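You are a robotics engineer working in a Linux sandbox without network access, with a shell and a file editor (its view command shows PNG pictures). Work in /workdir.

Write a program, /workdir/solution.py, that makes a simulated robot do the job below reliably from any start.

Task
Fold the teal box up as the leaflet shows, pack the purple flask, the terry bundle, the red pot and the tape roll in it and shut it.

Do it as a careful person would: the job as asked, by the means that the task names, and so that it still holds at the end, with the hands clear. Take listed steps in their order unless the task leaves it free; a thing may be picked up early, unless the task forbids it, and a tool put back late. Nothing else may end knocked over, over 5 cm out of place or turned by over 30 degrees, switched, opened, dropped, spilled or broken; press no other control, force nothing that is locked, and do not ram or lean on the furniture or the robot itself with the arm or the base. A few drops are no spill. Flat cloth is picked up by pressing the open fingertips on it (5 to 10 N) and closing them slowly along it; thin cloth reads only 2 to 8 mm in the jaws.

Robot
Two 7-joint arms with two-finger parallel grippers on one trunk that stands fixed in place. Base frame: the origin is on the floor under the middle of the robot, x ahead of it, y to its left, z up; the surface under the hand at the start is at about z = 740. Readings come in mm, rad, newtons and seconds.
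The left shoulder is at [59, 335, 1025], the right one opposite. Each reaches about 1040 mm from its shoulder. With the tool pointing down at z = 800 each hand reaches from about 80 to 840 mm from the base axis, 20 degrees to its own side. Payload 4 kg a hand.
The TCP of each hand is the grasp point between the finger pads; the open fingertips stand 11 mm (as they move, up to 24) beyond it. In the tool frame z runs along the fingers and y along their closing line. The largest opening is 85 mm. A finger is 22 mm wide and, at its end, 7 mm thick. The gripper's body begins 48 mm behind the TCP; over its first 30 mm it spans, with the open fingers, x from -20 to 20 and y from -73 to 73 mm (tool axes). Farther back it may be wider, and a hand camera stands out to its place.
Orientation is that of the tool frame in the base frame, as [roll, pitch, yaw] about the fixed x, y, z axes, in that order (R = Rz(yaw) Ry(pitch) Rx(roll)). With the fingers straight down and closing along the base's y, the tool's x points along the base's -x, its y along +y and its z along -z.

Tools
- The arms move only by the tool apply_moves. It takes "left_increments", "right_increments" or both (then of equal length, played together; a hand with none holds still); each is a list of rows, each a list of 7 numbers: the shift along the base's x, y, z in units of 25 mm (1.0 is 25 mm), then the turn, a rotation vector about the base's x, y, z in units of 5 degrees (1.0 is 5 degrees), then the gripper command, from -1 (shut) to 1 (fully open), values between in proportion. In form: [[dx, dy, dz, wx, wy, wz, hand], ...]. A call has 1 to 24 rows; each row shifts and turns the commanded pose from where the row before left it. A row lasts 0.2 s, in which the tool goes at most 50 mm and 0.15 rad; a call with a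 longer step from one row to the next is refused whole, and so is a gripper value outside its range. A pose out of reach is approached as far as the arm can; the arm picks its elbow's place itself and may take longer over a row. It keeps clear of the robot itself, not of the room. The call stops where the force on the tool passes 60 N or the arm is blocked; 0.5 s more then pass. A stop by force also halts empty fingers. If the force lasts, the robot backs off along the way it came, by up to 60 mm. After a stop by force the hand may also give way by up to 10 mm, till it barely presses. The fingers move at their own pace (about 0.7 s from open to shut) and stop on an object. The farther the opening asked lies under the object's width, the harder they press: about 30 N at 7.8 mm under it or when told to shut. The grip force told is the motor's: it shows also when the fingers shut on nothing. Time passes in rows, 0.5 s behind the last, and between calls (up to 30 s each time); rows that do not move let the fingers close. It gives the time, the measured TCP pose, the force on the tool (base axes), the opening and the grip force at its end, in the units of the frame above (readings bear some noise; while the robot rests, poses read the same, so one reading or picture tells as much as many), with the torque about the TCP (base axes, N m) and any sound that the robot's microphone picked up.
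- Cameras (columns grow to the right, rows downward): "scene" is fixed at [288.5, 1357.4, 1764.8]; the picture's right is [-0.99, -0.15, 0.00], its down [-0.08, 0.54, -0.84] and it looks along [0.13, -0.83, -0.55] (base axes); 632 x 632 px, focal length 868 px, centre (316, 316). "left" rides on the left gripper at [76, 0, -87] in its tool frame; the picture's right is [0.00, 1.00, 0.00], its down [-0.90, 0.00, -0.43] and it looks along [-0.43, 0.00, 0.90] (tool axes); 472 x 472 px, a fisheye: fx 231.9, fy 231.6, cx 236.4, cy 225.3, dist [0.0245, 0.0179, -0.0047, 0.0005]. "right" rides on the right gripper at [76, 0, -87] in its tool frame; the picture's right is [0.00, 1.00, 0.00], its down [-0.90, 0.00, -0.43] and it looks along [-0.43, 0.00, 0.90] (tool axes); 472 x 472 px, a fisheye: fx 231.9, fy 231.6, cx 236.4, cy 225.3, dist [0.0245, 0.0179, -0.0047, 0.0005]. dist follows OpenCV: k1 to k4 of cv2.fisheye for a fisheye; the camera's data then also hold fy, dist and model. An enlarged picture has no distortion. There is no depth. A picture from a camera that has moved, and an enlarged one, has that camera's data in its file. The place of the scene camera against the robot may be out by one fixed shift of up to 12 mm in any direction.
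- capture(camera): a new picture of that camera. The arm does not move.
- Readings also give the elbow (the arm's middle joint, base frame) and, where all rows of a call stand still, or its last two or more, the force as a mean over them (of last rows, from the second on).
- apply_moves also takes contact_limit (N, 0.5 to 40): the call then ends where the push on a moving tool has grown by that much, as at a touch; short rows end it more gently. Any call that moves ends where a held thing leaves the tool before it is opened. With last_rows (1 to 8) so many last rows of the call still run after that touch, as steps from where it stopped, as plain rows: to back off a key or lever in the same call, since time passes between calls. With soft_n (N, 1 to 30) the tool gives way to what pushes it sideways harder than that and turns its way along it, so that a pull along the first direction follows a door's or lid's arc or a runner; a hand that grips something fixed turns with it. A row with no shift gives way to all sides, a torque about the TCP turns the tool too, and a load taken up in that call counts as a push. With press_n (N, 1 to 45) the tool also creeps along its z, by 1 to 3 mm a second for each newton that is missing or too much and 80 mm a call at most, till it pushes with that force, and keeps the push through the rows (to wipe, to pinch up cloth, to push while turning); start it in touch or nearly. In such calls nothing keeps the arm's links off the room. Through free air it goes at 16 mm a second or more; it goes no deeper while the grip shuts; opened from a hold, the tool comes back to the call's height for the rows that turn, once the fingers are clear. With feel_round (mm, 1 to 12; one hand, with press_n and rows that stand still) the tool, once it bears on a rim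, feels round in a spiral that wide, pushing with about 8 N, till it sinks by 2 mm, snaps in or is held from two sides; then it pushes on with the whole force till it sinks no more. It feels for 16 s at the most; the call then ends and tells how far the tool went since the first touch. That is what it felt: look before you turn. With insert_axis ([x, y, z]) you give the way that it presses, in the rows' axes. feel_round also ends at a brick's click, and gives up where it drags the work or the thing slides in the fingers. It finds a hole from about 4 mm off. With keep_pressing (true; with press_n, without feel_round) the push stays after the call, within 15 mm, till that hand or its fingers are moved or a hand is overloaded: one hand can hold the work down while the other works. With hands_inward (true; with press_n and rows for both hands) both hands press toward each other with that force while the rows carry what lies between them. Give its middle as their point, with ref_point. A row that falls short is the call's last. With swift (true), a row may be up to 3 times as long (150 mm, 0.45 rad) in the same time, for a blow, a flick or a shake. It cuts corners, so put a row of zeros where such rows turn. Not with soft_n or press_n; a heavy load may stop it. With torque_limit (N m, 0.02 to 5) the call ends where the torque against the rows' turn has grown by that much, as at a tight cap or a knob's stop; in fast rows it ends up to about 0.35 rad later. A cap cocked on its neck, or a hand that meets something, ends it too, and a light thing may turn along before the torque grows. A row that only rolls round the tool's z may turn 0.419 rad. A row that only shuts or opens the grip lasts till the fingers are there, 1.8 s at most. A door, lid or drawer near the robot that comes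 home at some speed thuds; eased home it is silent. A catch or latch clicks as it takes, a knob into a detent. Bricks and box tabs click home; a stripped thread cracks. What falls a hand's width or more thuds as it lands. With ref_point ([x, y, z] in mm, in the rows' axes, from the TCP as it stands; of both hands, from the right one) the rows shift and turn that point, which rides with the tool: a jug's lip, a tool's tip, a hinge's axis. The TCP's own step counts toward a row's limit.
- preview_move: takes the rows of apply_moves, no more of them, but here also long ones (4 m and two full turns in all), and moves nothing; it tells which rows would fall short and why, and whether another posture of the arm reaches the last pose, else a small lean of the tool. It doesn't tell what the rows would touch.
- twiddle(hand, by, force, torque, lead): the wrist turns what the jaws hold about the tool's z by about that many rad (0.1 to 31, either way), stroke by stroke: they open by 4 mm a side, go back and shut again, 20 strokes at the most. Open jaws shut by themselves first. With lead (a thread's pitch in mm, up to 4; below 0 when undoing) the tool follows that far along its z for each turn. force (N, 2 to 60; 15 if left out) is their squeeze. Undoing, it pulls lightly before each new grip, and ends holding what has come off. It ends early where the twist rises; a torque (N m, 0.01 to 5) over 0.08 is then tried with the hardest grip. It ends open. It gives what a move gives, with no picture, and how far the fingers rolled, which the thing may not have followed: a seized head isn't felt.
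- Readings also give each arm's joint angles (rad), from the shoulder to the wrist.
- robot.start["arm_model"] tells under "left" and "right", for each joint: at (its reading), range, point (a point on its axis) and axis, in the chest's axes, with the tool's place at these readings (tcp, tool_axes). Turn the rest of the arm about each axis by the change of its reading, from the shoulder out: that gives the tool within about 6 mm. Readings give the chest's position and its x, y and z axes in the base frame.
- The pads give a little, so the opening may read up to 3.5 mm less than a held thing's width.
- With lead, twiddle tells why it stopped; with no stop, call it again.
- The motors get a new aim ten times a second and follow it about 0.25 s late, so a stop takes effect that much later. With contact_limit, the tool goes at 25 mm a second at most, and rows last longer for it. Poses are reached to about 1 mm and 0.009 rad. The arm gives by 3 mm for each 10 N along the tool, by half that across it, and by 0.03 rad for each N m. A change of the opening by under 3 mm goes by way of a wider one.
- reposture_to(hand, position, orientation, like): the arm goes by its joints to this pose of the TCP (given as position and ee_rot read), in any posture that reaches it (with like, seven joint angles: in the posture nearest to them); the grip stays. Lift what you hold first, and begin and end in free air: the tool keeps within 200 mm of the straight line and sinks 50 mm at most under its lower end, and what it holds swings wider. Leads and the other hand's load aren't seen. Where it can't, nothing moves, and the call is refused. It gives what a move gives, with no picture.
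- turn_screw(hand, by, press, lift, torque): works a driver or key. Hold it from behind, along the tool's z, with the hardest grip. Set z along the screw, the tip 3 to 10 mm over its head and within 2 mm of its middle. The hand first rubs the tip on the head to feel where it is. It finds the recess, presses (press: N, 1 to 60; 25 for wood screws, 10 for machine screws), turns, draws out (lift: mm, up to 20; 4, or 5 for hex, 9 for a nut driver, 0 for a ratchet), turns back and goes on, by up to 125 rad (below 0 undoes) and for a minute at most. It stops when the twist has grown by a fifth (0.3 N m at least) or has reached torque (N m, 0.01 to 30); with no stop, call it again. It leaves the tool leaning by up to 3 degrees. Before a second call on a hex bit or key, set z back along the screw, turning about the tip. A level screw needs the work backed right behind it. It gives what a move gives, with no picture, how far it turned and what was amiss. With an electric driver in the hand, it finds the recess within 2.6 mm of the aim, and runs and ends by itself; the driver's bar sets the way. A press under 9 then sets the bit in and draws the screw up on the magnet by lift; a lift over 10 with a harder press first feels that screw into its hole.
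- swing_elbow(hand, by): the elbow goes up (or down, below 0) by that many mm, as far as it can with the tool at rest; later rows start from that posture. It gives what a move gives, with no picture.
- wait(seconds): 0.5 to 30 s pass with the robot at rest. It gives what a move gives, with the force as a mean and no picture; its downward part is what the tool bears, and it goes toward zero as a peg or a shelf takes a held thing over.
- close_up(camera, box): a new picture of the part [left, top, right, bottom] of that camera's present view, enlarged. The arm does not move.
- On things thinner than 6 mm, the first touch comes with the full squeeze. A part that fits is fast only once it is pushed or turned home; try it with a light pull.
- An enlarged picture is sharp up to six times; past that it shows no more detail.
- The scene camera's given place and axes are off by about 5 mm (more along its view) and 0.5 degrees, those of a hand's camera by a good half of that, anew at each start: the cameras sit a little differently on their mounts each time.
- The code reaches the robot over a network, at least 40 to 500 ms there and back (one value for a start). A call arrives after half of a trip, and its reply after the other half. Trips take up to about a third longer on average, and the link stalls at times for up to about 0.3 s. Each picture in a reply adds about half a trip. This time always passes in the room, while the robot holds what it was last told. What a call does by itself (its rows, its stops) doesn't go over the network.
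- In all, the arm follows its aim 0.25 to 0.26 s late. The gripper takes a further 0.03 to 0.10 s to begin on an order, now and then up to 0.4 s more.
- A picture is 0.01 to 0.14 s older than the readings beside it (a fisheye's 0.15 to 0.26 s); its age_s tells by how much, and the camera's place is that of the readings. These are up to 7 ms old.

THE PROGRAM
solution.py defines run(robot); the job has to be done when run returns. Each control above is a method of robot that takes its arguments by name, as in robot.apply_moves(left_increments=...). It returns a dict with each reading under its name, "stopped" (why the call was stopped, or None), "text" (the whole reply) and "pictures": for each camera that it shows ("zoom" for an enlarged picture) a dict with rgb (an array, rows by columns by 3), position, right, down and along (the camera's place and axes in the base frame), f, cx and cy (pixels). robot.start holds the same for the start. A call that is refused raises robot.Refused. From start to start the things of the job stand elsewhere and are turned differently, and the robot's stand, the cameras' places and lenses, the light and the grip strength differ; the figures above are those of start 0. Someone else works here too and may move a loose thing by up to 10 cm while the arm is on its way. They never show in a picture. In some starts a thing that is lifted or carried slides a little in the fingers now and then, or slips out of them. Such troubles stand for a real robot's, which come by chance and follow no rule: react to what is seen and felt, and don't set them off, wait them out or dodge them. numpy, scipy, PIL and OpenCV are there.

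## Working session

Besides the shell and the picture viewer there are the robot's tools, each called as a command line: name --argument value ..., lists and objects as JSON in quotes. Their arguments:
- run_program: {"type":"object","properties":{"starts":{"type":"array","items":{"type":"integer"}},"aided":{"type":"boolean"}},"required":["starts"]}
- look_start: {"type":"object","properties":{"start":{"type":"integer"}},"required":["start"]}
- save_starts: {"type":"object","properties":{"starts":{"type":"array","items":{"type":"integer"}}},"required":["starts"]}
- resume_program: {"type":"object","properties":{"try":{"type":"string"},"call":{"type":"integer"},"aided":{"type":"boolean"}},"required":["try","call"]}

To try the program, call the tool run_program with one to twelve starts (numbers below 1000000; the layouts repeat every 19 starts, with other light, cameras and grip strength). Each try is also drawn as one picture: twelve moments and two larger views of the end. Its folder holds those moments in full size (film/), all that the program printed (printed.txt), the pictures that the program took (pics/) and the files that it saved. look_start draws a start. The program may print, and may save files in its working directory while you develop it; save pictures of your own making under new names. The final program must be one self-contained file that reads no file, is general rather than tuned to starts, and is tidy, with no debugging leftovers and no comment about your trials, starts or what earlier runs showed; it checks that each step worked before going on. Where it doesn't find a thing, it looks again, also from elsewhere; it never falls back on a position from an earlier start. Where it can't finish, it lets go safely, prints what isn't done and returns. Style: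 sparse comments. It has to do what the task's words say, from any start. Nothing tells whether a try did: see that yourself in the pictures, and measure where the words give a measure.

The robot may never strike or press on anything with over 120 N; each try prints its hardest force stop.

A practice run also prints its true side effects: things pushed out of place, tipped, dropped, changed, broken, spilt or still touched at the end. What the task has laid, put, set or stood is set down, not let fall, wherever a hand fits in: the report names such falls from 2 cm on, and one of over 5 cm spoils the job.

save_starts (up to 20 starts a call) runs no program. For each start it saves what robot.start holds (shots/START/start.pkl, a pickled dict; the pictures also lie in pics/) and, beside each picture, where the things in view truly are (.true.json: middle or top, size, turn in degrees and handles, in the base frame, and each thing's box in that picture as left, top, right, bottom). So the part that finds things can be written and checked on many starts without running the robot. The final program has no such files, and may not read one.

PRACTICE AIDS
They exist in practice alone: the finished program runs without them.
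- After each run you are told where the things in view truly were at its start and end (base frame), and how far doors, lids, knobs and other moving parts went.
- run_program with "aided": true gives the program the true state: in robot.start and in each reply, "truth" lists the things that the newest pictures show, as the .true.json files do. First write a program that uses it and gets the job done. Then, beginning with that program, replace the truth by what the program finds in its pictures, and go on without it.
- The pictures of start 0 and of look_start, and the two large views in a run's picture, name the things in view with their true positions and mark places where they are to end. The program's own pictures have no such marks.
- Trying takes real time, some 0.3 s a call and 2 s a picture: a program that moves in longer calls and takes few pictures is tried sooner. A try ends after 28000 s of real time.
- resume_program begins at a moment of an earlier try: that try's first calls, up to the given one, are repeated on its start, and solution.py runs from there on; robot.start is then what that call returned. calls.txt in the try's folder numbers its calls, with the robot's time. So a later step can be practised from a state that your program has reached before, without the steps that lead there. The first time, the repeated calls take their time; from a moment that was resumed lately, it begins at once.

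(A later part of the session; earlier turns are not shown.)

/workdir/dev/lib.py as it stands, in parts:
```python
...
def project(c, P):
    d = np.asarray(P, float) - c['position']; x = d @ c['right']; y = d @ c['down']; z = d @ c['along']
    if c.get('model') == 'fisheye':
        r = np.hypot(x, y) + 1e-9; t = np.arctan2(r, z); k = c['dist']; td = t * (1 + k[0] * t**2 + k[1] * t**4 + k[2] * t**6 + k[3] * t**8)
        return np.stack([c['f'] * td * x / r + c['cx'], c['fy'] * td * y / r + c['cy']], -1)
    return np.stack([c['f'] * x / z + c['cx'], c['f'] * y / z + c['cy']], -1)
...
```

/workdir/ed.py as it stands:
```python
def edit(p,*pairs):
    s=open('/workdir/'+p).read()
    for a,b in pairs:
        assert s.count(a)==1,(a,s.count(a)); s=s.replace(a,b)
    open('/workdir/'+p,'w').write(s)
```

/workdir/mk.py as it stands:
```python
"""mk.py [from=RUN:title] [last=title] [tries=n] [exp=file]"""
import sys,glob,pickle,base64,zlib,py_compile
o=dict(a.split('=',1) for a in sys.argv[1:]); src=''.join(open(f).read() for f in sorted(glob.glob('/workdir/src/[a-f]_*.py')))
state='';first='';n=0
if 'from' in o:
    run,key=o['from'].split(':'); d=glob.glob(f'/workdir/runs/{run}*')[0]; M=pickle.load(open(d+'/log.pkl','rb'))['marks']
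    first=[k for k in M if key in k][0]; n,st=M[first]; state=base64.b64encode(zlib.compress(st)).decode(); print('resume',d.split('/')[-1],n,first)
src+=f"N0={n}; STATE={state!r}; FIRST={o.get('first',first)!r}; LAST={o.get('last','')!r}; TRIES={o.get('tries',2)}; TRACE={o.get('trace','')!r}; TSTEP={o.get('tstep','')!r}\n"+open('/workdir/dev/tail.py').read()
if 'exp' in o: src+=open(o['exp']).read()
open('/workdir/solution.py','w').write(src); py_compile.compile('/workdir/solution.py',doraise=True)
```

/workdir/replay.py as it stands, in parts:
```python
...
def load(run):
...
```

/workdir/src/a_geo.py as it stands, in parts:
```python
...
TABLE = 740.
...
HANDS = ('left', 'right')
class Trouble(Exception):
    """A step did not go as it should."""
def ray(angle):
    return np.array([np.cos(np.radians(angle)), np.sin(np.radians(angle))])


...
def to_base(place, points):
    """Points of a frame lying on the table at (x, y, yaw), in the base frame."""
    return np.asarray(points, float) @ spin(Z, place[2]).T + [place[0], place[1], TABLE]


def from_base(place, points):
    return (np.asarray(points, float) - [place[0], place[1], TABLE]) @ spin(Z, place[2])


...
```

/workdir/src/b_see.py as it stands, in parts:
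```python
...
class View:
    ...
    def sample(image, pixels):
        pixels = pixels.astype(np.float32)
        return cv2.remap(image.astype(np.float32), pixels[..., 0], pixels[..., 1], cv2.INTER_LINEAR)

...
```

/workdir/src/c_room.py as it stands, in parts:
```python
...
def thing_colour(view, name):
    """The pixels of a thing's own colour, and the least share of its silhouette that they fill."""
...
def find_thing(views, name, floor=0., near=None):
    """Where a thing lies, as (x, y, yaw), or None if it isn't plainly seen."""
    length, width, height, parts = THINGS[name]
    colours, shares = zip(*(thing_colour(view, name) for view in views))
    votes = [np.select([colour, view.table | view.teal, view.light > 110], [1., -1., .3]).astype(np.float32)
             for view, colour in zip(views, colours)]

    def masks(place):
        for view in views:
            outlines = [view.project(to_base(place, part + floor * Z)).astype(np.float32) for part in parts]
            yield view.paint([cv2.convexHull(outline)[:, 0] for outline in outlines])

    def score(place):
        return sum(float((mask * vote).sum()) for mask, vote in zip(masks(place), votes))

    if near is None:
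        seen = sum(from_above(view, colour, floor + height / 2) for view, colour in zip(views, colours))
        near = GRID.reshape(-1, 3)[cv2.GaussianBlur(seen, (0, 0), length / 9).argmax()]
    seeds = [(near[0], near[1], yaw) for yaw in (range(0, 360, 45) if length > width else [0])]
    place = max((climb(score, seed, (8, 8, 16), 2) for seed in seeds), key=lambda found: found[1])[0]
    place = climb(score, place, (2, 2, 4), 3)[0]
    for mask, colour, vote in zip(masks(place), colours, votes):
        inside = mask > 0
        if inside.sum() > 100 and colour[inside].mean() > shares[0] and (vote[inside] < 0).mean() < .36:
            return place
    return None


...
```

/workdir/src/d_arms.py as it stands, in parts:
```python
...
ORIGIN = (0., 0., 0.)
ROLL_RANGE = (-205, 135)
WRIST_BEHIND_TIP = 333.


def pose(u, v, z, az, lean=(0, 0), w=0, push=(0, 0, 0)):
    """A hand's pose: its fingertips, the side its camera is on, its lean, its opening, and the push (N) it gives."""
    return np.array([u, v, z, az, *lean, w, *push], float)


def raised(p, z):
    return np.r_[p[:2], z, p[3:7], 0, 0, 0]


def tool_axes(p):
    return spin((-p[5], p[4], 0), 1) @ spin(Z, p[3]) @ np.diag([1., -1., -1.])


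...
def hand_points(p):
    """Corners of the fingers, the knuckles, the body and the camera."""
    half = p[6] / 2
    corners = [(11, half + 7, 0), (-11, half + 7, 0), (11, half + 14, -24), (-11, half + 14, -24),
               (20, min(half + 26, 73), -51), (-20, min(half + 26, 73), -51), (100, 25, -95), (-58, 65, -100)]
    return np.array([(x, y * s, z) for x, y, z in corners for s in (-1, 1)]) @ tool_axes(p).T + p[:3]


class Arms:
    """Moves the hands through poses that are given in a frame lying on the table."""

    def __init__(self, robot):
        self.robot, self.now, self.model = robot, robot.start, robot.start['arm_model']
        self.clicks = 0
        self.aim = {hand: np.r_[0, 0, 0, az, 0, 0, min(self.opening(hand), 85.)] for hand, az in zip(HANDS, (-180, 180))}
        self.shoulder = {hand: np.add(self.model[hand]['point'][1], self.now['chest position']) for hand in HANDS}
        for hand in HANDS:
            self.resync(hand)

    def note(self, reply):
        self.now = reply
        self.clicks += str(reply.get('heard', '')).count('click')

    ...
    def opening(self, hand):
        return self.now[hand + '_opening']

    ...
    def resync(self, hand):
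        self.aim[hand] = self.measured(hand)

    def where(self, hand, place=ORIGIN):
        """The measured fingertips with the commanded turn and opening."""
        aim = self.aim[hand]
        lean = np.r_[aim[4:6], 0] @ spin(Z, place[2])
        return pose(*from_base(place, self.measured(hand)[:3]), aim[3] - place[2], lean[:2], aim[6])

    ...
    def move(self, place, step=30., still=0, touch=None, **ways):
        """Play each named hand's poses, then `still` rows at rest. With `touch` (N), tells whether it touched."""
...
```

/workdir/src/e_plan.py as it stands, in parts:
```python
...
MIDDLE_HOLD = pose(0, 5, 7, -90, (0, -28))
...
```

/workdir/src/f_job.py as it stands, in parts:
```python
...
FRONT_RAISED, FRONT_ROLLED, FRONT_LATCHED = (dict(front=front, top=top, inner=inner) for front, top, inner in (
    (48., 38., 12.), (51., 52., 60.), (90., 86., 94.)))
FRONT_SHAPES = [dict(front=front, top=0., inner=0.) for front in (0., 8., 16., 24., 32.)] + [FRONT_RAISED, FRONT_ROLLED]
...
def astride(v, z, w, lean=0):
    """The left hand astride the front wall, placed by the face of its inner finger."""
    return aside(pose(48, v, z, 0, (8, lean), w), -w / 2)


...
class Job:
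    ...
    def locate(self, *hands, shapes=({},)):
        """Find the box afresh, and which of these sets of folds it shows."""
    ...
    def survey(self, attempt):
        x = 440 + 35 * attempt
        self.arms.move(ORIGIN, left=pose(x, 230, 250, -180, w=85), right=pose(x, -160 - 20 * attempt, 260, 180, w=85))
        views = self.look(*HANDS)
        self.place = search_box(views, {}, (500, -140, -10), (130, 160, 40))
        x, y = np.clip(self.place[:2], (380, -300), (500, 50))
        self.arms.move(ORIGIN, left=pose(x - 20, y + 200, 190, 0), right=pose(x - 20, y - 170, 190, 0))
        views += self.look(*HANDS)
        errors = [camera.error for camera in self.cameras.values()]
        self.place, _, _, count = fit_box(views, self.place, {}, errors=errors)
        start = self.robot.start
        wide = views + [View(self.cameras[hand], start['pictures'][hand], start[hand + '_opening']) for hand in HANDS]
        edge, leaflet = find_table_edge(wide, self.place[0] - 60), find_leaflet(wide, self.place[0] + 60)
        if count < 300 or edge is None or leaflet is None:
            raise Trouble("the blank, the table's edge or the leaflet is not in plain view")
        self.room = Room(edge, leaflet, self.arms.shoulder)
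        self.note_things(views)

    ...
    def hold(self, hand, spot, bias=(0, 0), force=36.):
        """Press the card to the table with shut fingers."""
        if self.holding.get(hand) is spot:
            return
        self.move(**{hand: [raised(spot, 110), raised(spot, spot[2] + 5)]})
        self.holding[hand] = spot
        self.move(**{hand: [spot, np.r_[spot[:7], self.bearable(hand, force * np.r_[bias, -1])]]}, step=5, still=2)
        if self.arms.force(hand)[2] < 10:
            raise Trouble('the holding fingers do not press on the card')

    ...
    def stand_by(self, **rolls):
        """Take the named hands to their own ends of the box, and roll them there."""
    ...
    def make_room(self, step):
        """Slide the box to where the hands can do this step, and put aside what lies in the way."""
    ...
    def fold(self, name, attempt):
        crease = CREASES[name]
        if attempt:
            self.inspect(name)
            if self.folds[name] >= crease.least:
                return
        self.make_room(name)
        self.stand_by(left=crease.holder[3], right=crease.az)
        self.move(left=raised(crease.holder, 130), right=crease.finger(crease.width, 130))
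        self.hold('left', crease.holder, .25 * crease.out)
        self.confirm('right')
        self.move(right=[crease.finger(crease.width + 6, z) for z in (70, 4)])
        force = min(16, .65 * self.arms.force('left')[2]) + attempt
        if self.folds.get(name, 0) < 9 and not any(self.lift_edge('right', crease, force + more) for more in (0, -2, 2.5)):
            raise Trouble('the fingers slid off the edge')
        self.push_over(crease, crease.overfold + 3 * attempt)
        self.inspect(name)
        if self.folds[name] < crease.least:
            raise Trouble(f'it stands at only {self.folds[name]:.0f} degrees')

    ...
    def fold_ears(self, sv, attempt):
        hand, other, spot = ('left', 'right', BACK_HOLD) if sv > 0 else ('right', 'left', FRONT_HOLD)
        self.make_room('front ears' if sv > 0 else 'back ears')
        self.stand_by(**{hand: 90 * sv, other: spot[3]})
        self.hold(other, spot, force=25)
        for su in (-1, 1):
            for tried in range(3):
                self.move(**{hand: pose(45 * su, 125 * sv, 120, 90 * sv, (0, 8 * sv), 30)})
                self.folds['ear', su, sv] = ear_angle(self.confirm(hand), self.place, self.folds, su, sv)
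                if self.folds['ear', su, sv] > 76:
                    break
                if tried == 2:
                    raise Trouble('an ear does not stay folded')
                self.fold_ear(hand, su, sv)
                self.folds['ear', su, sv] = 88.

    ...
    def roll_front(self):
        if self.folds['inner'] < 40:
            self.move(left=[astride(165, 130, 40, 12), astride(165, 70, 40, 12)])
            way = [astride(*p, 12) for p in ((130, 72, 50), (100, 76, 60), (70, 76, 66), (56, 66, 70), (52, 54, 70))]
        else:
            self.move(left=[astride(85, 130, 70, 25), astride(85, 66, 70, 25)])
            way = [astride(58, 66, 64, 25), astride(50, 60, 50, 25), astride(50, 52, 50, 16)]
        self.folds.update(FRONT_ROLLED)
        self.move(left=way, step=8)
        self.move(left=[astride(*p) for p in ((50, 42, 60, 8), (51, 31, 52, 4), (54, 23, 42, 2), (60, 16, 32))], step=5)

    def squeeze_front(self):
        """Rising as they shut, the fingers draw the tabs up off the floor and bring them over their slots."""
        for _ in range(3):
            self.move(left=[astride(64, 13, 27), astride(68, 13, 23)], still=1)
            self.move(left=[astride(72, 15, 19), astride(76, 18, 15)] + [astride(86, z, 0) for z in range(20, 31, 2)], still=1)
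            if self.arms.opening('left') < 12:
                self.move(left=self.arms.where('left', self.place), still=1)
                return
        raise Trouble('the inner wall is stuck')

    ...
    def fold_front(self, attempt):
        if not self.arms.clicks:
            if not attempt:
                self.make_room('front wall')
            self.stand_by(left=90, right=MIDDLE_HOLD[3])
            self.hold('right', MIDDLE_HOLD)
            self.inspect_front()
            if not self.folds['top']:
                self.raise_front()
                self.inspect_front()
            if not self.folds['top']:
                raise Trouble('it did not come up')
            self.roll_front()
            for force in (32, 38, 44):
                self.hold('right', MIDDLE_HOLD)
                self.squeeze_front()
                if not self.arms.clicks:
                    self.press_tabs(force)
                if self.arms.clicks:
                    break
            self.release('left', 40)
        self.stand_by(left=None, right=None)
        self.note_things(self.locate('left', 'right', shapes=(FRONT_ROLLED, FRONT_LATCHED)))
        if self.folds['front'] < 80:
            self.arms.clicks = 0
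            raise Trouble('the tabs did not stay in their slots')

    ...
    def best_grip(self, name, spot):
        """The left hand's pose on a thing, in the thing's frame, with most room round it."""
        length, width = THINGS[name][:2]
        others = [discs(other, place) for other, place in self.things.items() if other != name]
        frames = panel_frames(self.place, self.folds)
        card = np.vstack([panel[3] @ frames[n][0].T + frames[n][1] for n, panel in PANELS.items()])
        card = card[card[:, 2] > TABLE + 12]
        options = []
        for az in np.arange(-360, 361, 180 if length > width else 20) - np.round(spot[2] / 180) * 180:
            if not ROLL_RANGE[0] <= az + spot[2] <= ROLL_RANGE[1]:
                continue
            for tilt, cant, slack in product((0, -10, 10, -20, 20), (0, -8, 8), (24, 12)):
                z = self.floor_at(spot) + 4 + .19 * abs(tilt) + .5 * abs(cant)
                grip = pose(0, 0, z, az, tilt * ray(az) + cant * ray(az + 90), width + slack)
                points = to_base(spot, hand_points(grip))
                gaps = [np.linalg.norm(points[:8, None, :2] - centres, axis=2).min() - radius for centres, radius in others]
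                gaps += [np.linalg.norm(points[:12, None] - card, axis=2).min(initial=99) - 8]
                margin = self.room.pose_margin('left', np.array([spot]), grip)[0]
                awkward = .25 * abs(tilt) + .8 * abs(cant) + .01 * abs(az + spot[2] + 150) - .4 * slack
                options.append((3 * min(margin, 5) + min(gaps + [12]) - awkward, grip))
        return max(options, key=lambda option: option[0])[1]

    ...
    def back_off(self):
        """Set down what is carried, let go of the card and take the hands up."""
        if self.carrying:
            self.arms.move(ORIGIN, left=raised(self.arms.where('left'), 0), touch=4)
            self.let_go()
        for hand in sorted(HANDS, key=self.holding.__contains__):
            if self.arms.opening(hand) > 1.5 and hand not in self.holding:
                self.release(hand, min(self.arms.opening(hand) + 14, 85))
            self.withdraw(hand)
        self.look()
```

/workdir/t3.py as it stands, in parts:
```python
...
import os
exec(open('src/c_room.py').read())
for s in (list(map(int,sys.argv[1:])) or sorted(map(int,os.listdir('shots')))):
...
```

View /workdir/pics/leaf.png

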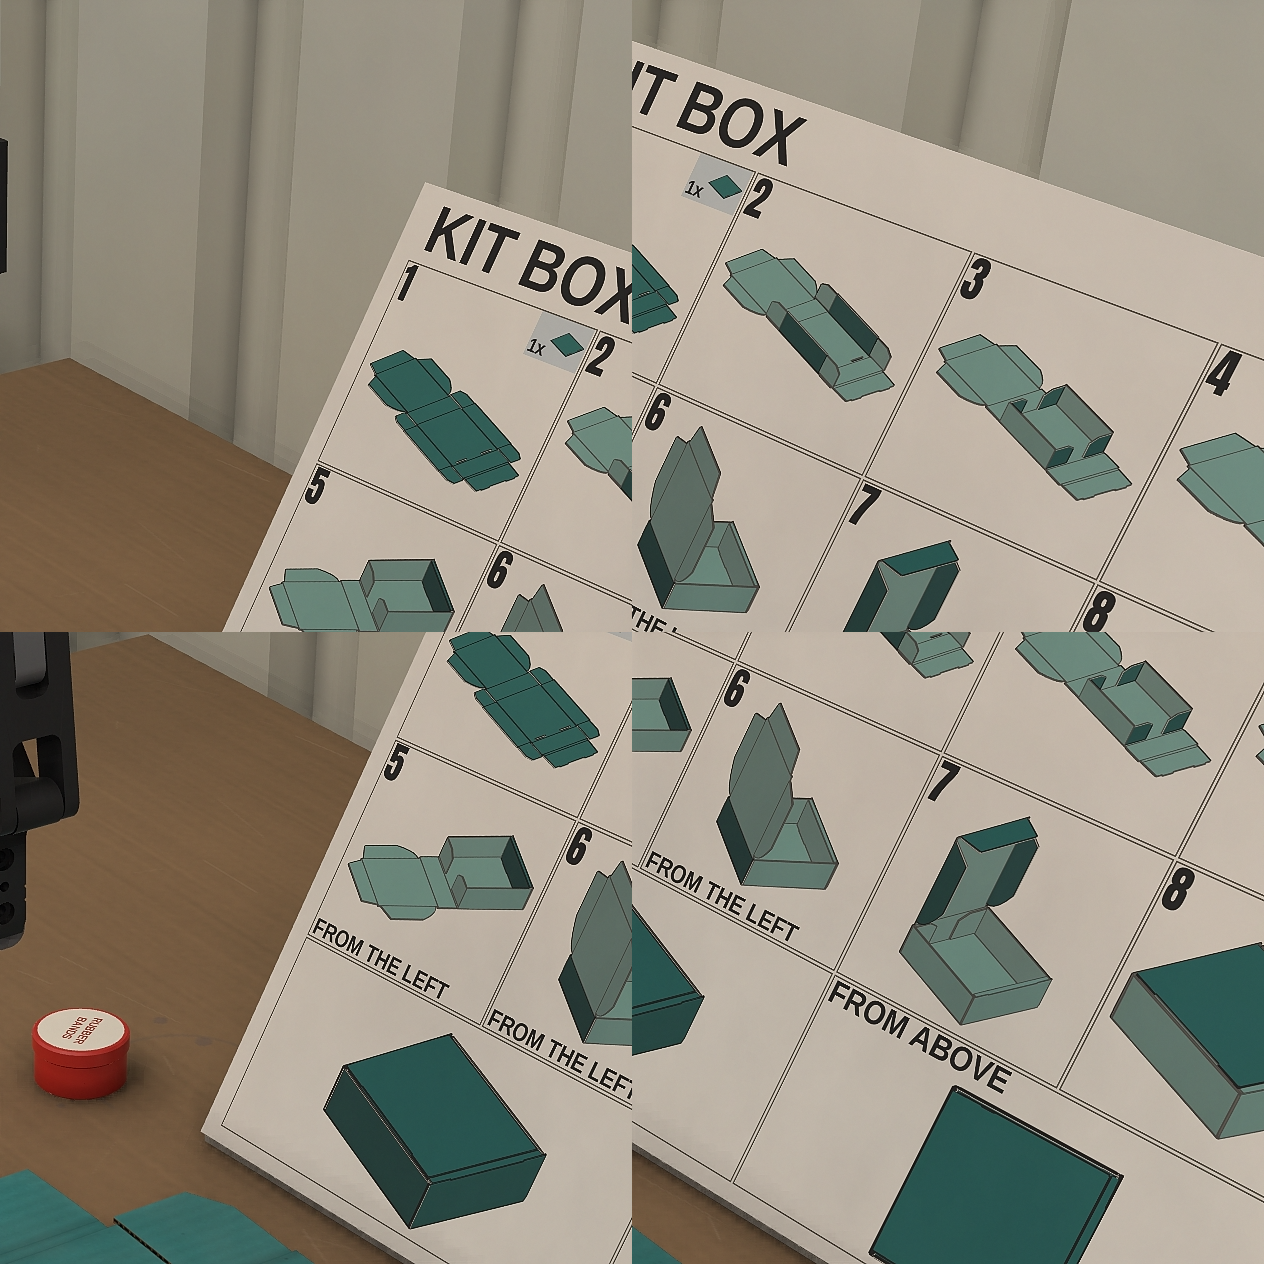

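```bash
cd /workdir; cat replay.py t11.py; python3 - <<'E'
import pickle,numpy as np
s=pickle.load(open('shots/0/start.pkl','rb'))
m=s['arm_model']['left']; print(m['range'])
for n in (4,10,11,13,17,105,112,116):
    s=pickle.load(open(f'shots/{n}/start.pkl','rb')); print(n,s['left_joint angles'],s['right_joint angles'],s['left_position'],s['right_position'])
E
```

```text
import pickle,json,glob,os,sys,time
exec(''.join(open(f).read() for f in sorted(glob.glob('/workdir/src/[a-f]_*.py'))))
def load(run):
    d=glob.glob(f'/workdir/runs/{run}*')[0]; P=pickle.load(open(d+'/log.pkl','rb')); st=pickle.loads(P['marks']['end'][1]); cams={}
    for h,c in st['cameras'].items(): cams[h]=Camera.__new__(Camera); cams[h].__dict__=c
    w={h:85 for h in HANDS}
    for l in P['log']:
        w={h:l['r'].get(h+'_opening',w[h]) for h in HANDS}; l['w']=w.get(l['cam'])
    caps=[l for l in P['log'] if l['call']=='capture']; fs=[f for f in sorted(glob.glob(d+'/pics/*.png')) if not os.path.basename(f).startswith('000')]
    fs=fs[-len(caps):]
    for l,f in zip(caps,fs):
        assert l['cam'] in f,(l['cam'],f)
        def view(f=f,l=l):
            p={k:(np.array(v) if isinstance(v,list) else v) for k,v in json.load(open(f[:-4]+'.json')).items()}; p['rgb']=cv2.imread(f)[...,::-1].copy(); return View(cams[l['cam']],p,l['w'])
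        l['view']=view; l['file']=f
    return caps
def overlay(v,frames,k=2):
    im=cv2.resize(v.picture['rgb'][...,::-1].copy(),None,fx=k,fy=k,interpolation=cv2.INTER_CUBIC)
    for o in v.faces(frames)[1]: cv2.polylines(im,[np.int32(((o+.5)*k-.5)*16)],True,(0,255,255),1,cv2.LINE_AA,4)
    for f in v.edges(frames,3):
        for p in f[2]: cv2.circle(im,tuple(np.int32(((p+.5)*k-.5)*16)),24,(0,0,255),-1,cv2.LINE_AA,4)
    return im
from replay import *
from t7 import true_place
for run in sys.argv[1:]:
    caps=load(run); groups=[]
    for l in caps:
        if 'state' not in l: continue
        if groups and groups[-1][-1]['n']==l['n']-1: groups[-1].append(l)
        else: groups.append([l])
    worst={}
    for g in groups:
        V=[l['view']() for l in g]; st=g[0]['state']; T={}
        for l in g: T.update(l['truth'])
        o=''
        if len(g)==1 and st['place'] is not None and 'teal box' in T and g[0]['w']<50 and 'pack' not in st['step']:
            pl,fo,sp,c=fit_box(V,st['place'],st['folds'],[n for n in (*CREASES,'back','lid') if n in st['folds']])
            if c<45 or (sp>(1,1,.5)).any(): o+=f' weak n{c} {sp.round(1)}'
        if len(g)>1 or 'pack' in st['step']:
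          for n in THINGS:
            p=find_thing(V,n); t=T.get(n)
            if p is None: continue
            if t is None: o+=f' GHOST {n[:3]} {p.round()}'; continue
            e=np.hypot(*(from_base((*t['centre'][:2],t['yaw']),[p[0],p[1],740])[:2]+(8*(n[0]=='p'),0)))
            if e>9: o+=f' {n[:3]} err {e:.0f}'
        if o: print(run,g[0]['n'],st['step'],[l['cam'][0] for l in g],o)
[[-3.05433, 3.05433], [-2.19911, 2.19911], [-3.05433, 3.05433], [0.03491, 2.53073], [-3.05433, 3.05433], [-2.04204, 2.04204], [-3.05433, 3.05433]]
4 [2.379, -0.84, 1.433, 1.648, 0.831, 1.621, 2.183] [0.208, 0.358, -0.459, 1.353, 0.157, 1.466, 2.484] [467.6, 276.7, 1021.5] [446.5, -109.3, 1078.6]
10 [0.232, 0.321, 0.627, 1.443, -0.188, 1.438, -2.747] [0.777, 0.34, -0.019, 1.393, 0.007, 1.408, 2.346] [484.5, 418.7, 1070.2] [376.3, -9.1, 1061.5]
11 [0.569, 0.464, 0.866, 1.614, -0.37, 1.234, -2.775] [-0.147, 0.546, -0.785, 1.396, 0.386, 1.354, 2.496] [505.5, 333.6, 983.4] [513.4, -178.3, 1012.3]
13 [0.553, 0.429, 1.035, 1.415, -0.367, 1.501, -2.677] [0.099, 0.583, -0.59, 1.237, 0.316, 1.408, 2.482] [500.5, 377.6, 1071.7] [530.2, -117.9, 1020.0]
17 [0.449, 0.346, 1.077, 1.539, -0.305, 1.44, -2.498] [0.819, 0.356, 0.016, 1.326, -0.005, 1.459, 2.337] [450.0, 455.8, 1066.0] [376.3, 3.2, 1074.7]
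105 [0.569, 0.398, 1.143, 1.522, -0.363, 1.454, -2.555] [0.742, 0.335, -0.054, 1.442, 0.017, 1.367, 2.346] [470.3, 414.6, 1062.2] [375.9, -15.7, 1048.8]
112 [0.438, 0.36, 0.808, 1.553, -0.265, 1.34, -2.744] [0.789, 0.36, 0.0, 1.503, 0.002, 1.278, 2.353] [485.9, 384.4, 1034.3] [376.1, -10.3, 1018.7]
116 [0.284, 0.599, 0.77, 1.403, -0.419, 1.306, -2.635] [-0.143, 0.543, -0.798, 1.358, 0.386, 1.398, 2.496] [560.6, 411.1, 975.5] [514.0, -175.8, 1026.3]
```

```bash
cd /workdir; cat > t13.py <<'E'
from replay import *
from t7 import true_place
caps=load('042_start25')
for l in caps:
    if 'state' in l and 'pot' in l['state']['step'] and 'red pot' in l['truth']:
        v=l['view'](); c=np.array(l['truth']['red pot']['centre'],float); c[2]+=12
        ring=np.array([c+(*(19.5*ray(a)),0) for a in range(0,360,15)]); px=v.project(ring)[None]
        f=lambda im: v.sample(im,px)[0]
        print(l['n'],px[0].mean(0).round(),'rgb',[int(np.median(f(v.picture['rgb'][...,k]))) for k in range(3)],'red',np.percentile(f(v.red),[10,50,90]).round(2),'yel',np.percentile(f(v.yellow),[10,50,90]).round(2), thing_colour(v,'red pot')[0].sum(), np.median(v.picture['rgb'][v.table],0))
E
python3 t13.py
```

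```text
330 [231. 229.] rgb [235, 136, 121] red [-0.08  0.25  0.76] yel [-0.22 -0.15 -0.02] 939 [204. 168. 128.]
343 [259. 112.] rgb [247, 214, 205] red [-0.11 -0.04  0.05] yel [-0.22 -0.2  -0.19] 15 [180. 148. 109.]
349 [236. 230.] rgb [229, 167, 155] red [-0.1   0.12  0.6 ] yel [-0.22 -0.18 -0.1 ] 481 [166. 136.  99.]
358 [232. 228.] rgb [207, 121, 109] red [0.06 0.25 0.7 ] yel [-0.19 -0.15 -0.09] 740 [207. 173. 134.]
```

```bash
cd /workdir; cp -r src src_v1; python3 - <<'E'
from ed import edit
edit('src/c_room.py',
("""    if near is None:
        seen =""","""    expected = near is not None
    if not expected:
        seen ="""),
("""        if inside.sum() > 100 and colour[inside].mean() > shares[0] and (vote[inside] < 0).mean() < .36:
            return place
""","""        if inside.sum() > 100 and (vote[inside] < 0).mean() < .36:
            # Glare can wash out a colour; where the thing is expected, its outline is enough.
            if colour[inside].mean() > shares[0] or expected and (vote[inside] > 0).mean() > .7:
                return place
"""))
edit('src/d_arms.py',
("WRIST_BEHIND_TIP = 333.\n","WRIST_BEHIND_TIP = 333.\nHOME_ROLL = {'left': -180, 'right': 180}\nHOME_JOINTS = [-.3, .4, -.7, 1.7, .25, 1.2, 2.6]\n"),
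("""{hand: np.r_[0, 0, 0, az, 0, 0, min(self.opening(hand), 85.)] for hand, az in zip(HANDS, (-180, 180))}""",
 """{hand: np.r_[0, 0, 0, HOME_ROLL[hand], 0, 0, min(self.opening(hand), 85.)] for hand in HANDS}"""),
("""    def where(self, hand, place=ORIGIN):""","""    def repose(self, hand, x, y, z):
        \"\"\"Bring the hand over this point in the posture that all the moves are planned for.\"\"\"
        upright = self.shoulder[hand] + (300, 0, 50)
        for way in ([(x, y, TABLE + z)], [upright, (x, y, TABLE + z)]):
            try:
                for position in way:
                    self.note(self.robot.reposture_to(hand=hand, position=[float(c) for c in position],
                                                      orientation=[np.pi, 0., np.pi], like=HOME_JOINTS))
            except self.robot.Refused:
                continue
            finally:
                self.aim[hand][3] = HOME_ROLL[hand]
                self.resync(hand)
            if abs(np.subtract(self.now[hand + '_joint angles'], HOME_JOINTS)).max() < 1.8:
                return
        raise Trouble(f'the {hand} arm cannot take its working posture')

    def where(self, hand, place=ORIGIN):"""))
edit('src/f_job.py',
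("""        self.arms.move(ORIGIN, left=pose(x, 230, 250, -180, w=85), right=pose(x, -160 - 20 * attempt, 260, 180, w=85))
""","""        self.arms.repose('right', x, -160 - 20 * attempt, 270)
        self.arms.repose('left', x, 230, 260)
"""),
("""        self.move(**{hand: [raised(spot, 110), raised(spot, spot[2] + 5)]})
""","""        self.move(**{hand: [raised(spot, 110), raised(spot, 75)]})
        if self.move(**{hand: raised(spot, spot[2] + 8)}, touch=12):
            raise Trouble('something is in the way of the holding fingers')
"""),
("""        if self.folds['inner'] < 40:
            self.move(left=[astride(165, 130, 40, 12), astride(165, 70, 40, 12)])
            way = [astride(*p, 12) for p in ((130, 72, 50), (100, 76, 60), (70, 76, 66), (56, 66, 70), (52, 54, 70))]
        else:
            self.move(left=[astride(85, 130, 70, 25), astride(85, 66, 70, 25)])
            way = [astride(58, 66, 64, 25), astride(50, 60, 50, 25), astride(50, 52, 50, 16)]
        self.folds.update(FRONT_ROLLED)
        self.move(left=way, step=8)
""","""        self.move(left=[astride(165, 130, 40, 12), astride(165, 70, 40, 12)])
        self.folds.update(FRONT_ROLLED)
        self.move(left=[astride(*p, 12) for p in ((130, 72, 50), (100, 76, 60), (70, 76, 66), (56, 66, 70), (52, 54, 70))], step=8)
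"""),
("""            if self.arms.opening('left') < 12:
""","""            if self.arms.opening('left') < 7.5:
                raise Trouble('the inner wall has not gone in')
            if self.arms.opening('left') < 12:
"""),
("""            if not attempt:
                self.make_room('front wall')
            self.stand_by(left=90, right=MIDDLE_HOLD[3])
""","""            if attempt:
                self.stand_by(left=None, right=None)
                self.locate('left', 'right', shapes=FRONT_SHAPES)
            if not self.folds.get('top'):
                self.make_room('front wall')
            self.stand_by(left=90, right=MIDDLE_HOLD[3])
"""),
("""        self.make_room('front ears' if sv > 0 else 'back ears')
""","""        if attempt:
            self.stand_by(left=None, right=None)
            self.locate('left', 'right')
        self.make_room('front ears' if sv > 0 else 'back ears')
"""),
("min(self.arms.opening(hand) + 14, 85)","np.clip(self.arms.opening(hand) + 14, 44, 85)"),
("""(0, -8, 8), (24, 12)):""","""(0, -8, 8), (24, 12, 8)):"""),
("""                gaps += [np.linalg.norm(points[:12, None] - card, axis=2).min(initial=99) - 8]
""","""                reach = np.vstack([points[:12], (points[:4] + 2 * to_base(spot, grip[:3]) / 9) * 9 / 11])[:, None] - card
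                gaps += [np.hypot(reach[..., 0], reach[..., 1])[reach[..., 2] < 6].min(initial=99) - 4]
"""))
E
grep -n "reach = np" -B8 -A8 src/f_job.py
```

```text
426-        for az in np.arange(-360, 361, 180 if length > width else 20) - np.round(spot[2] / 180) * 180:
427-            if not ROLL_RANGE[0] <= az + spot[2] <= ROLL_RANGE[1]:
428-                continue
429-            for tilt, cant, slack in product((0, -10, 10, -20, 20), (0, -8, 8), (24, 12, 8)):
430-                z = self.floor_at(spot) + 4 + .19 * abs(tilt) + .5 * abs(cant)
431-                grip = pose(0, 0, z, az, tilt * ray(az) + cant * ray(az + 90), width + slack)
432-                points = to_base(spot, hand_points(grip))
433-                gaps = [np.linalg.norm(points[:8, None, :2] - centres, axis=2).min() - radius for centres, radius in others]
434:                reach = np.vstack([points[:12], (points[:4] + 2 * to_base(spot, grip[:3]) / 9) * 9 / 11])[:, None] - card
435-                gaps += [np.hypot(reach[..., 0], reach[..., 1])[reach[..., 2] < 6].min(initial=99) - 4]
436-                margin = self.room.pose_margin('left', np.array([spot]), grip)[0]
437-                awkward = .25 * abs(tilt) + .8 * abs(cant) + .01 * abs(az + spot[2] + 150) - .4 * slack
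438-                options.append((3 * min(margin, 5) + min(gaps + [12]) - awkward, grip))
439-        return max(options, key=lambda option: option[0])[1]
440-
441-    def spot_thing(self, name):
442-        """Look for a thing from where the left hand is, then from several places over the table."""
```

```bash
cd /workdir; python3 - <<'E'
from ed import edit
edit('src/f_job.py',
("""                points = to_base(spot, hand_points(grip))
                gaps = [np.linalg.norm(points[:8, None, :2] - centres, axis=2).min() - radius for centres, radius in others]
                reach = np.vstack([points[:12], (points[:4] + 2 * to_base(spot, grip[:3]) / 9) * 9 / 11])[:, None] - card
                gaps += [np.hypot(reach[..., 0], reach[..., 1])[reach[..., 2] < 6].min(initial=99) - 4]
""","""                fingers = to_base(spot, hand_points(grip)[:8])[:, None, :2]
                gaps = [np.linalg.norm(fingers - centres, axis=2).min() - radius for centres, radius in others]
                gap = min(*gaps, hand_gap(grip, card), 12)
"""),
("3 * min(margin, 5) + min(gaps + [12]) - awkward","3 * min(margin, 5) + gap + 2 * min(gap, 0) - awkward"),
("card = card[card[:, 2] > TABLE + 12]","card = from_base(spot, card[card[:, 2] > TABLE + 12])"))
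edit('src/d_arms.py',
("""class Arms:""","""def hand_gap(p, points):
    \"\"\"How far these points stay from the fingers and from the space between them.\"\"\"
    x, y, z = ((points - p[:3]) @ tool_axes(p)).T
    gaps = np.maximum(abs(x) - np.interp(-z, (24, 51), (11, 20)), abs(y) - p[6] / 2 - np.interp(-z, (0, 24, 51), (7, 14, 26)))
    return gaps[z < 3].min(initial=99)


class Arms:"""))
E
python3 mk.py last='fold the near side'
```

```text
(no output)
```

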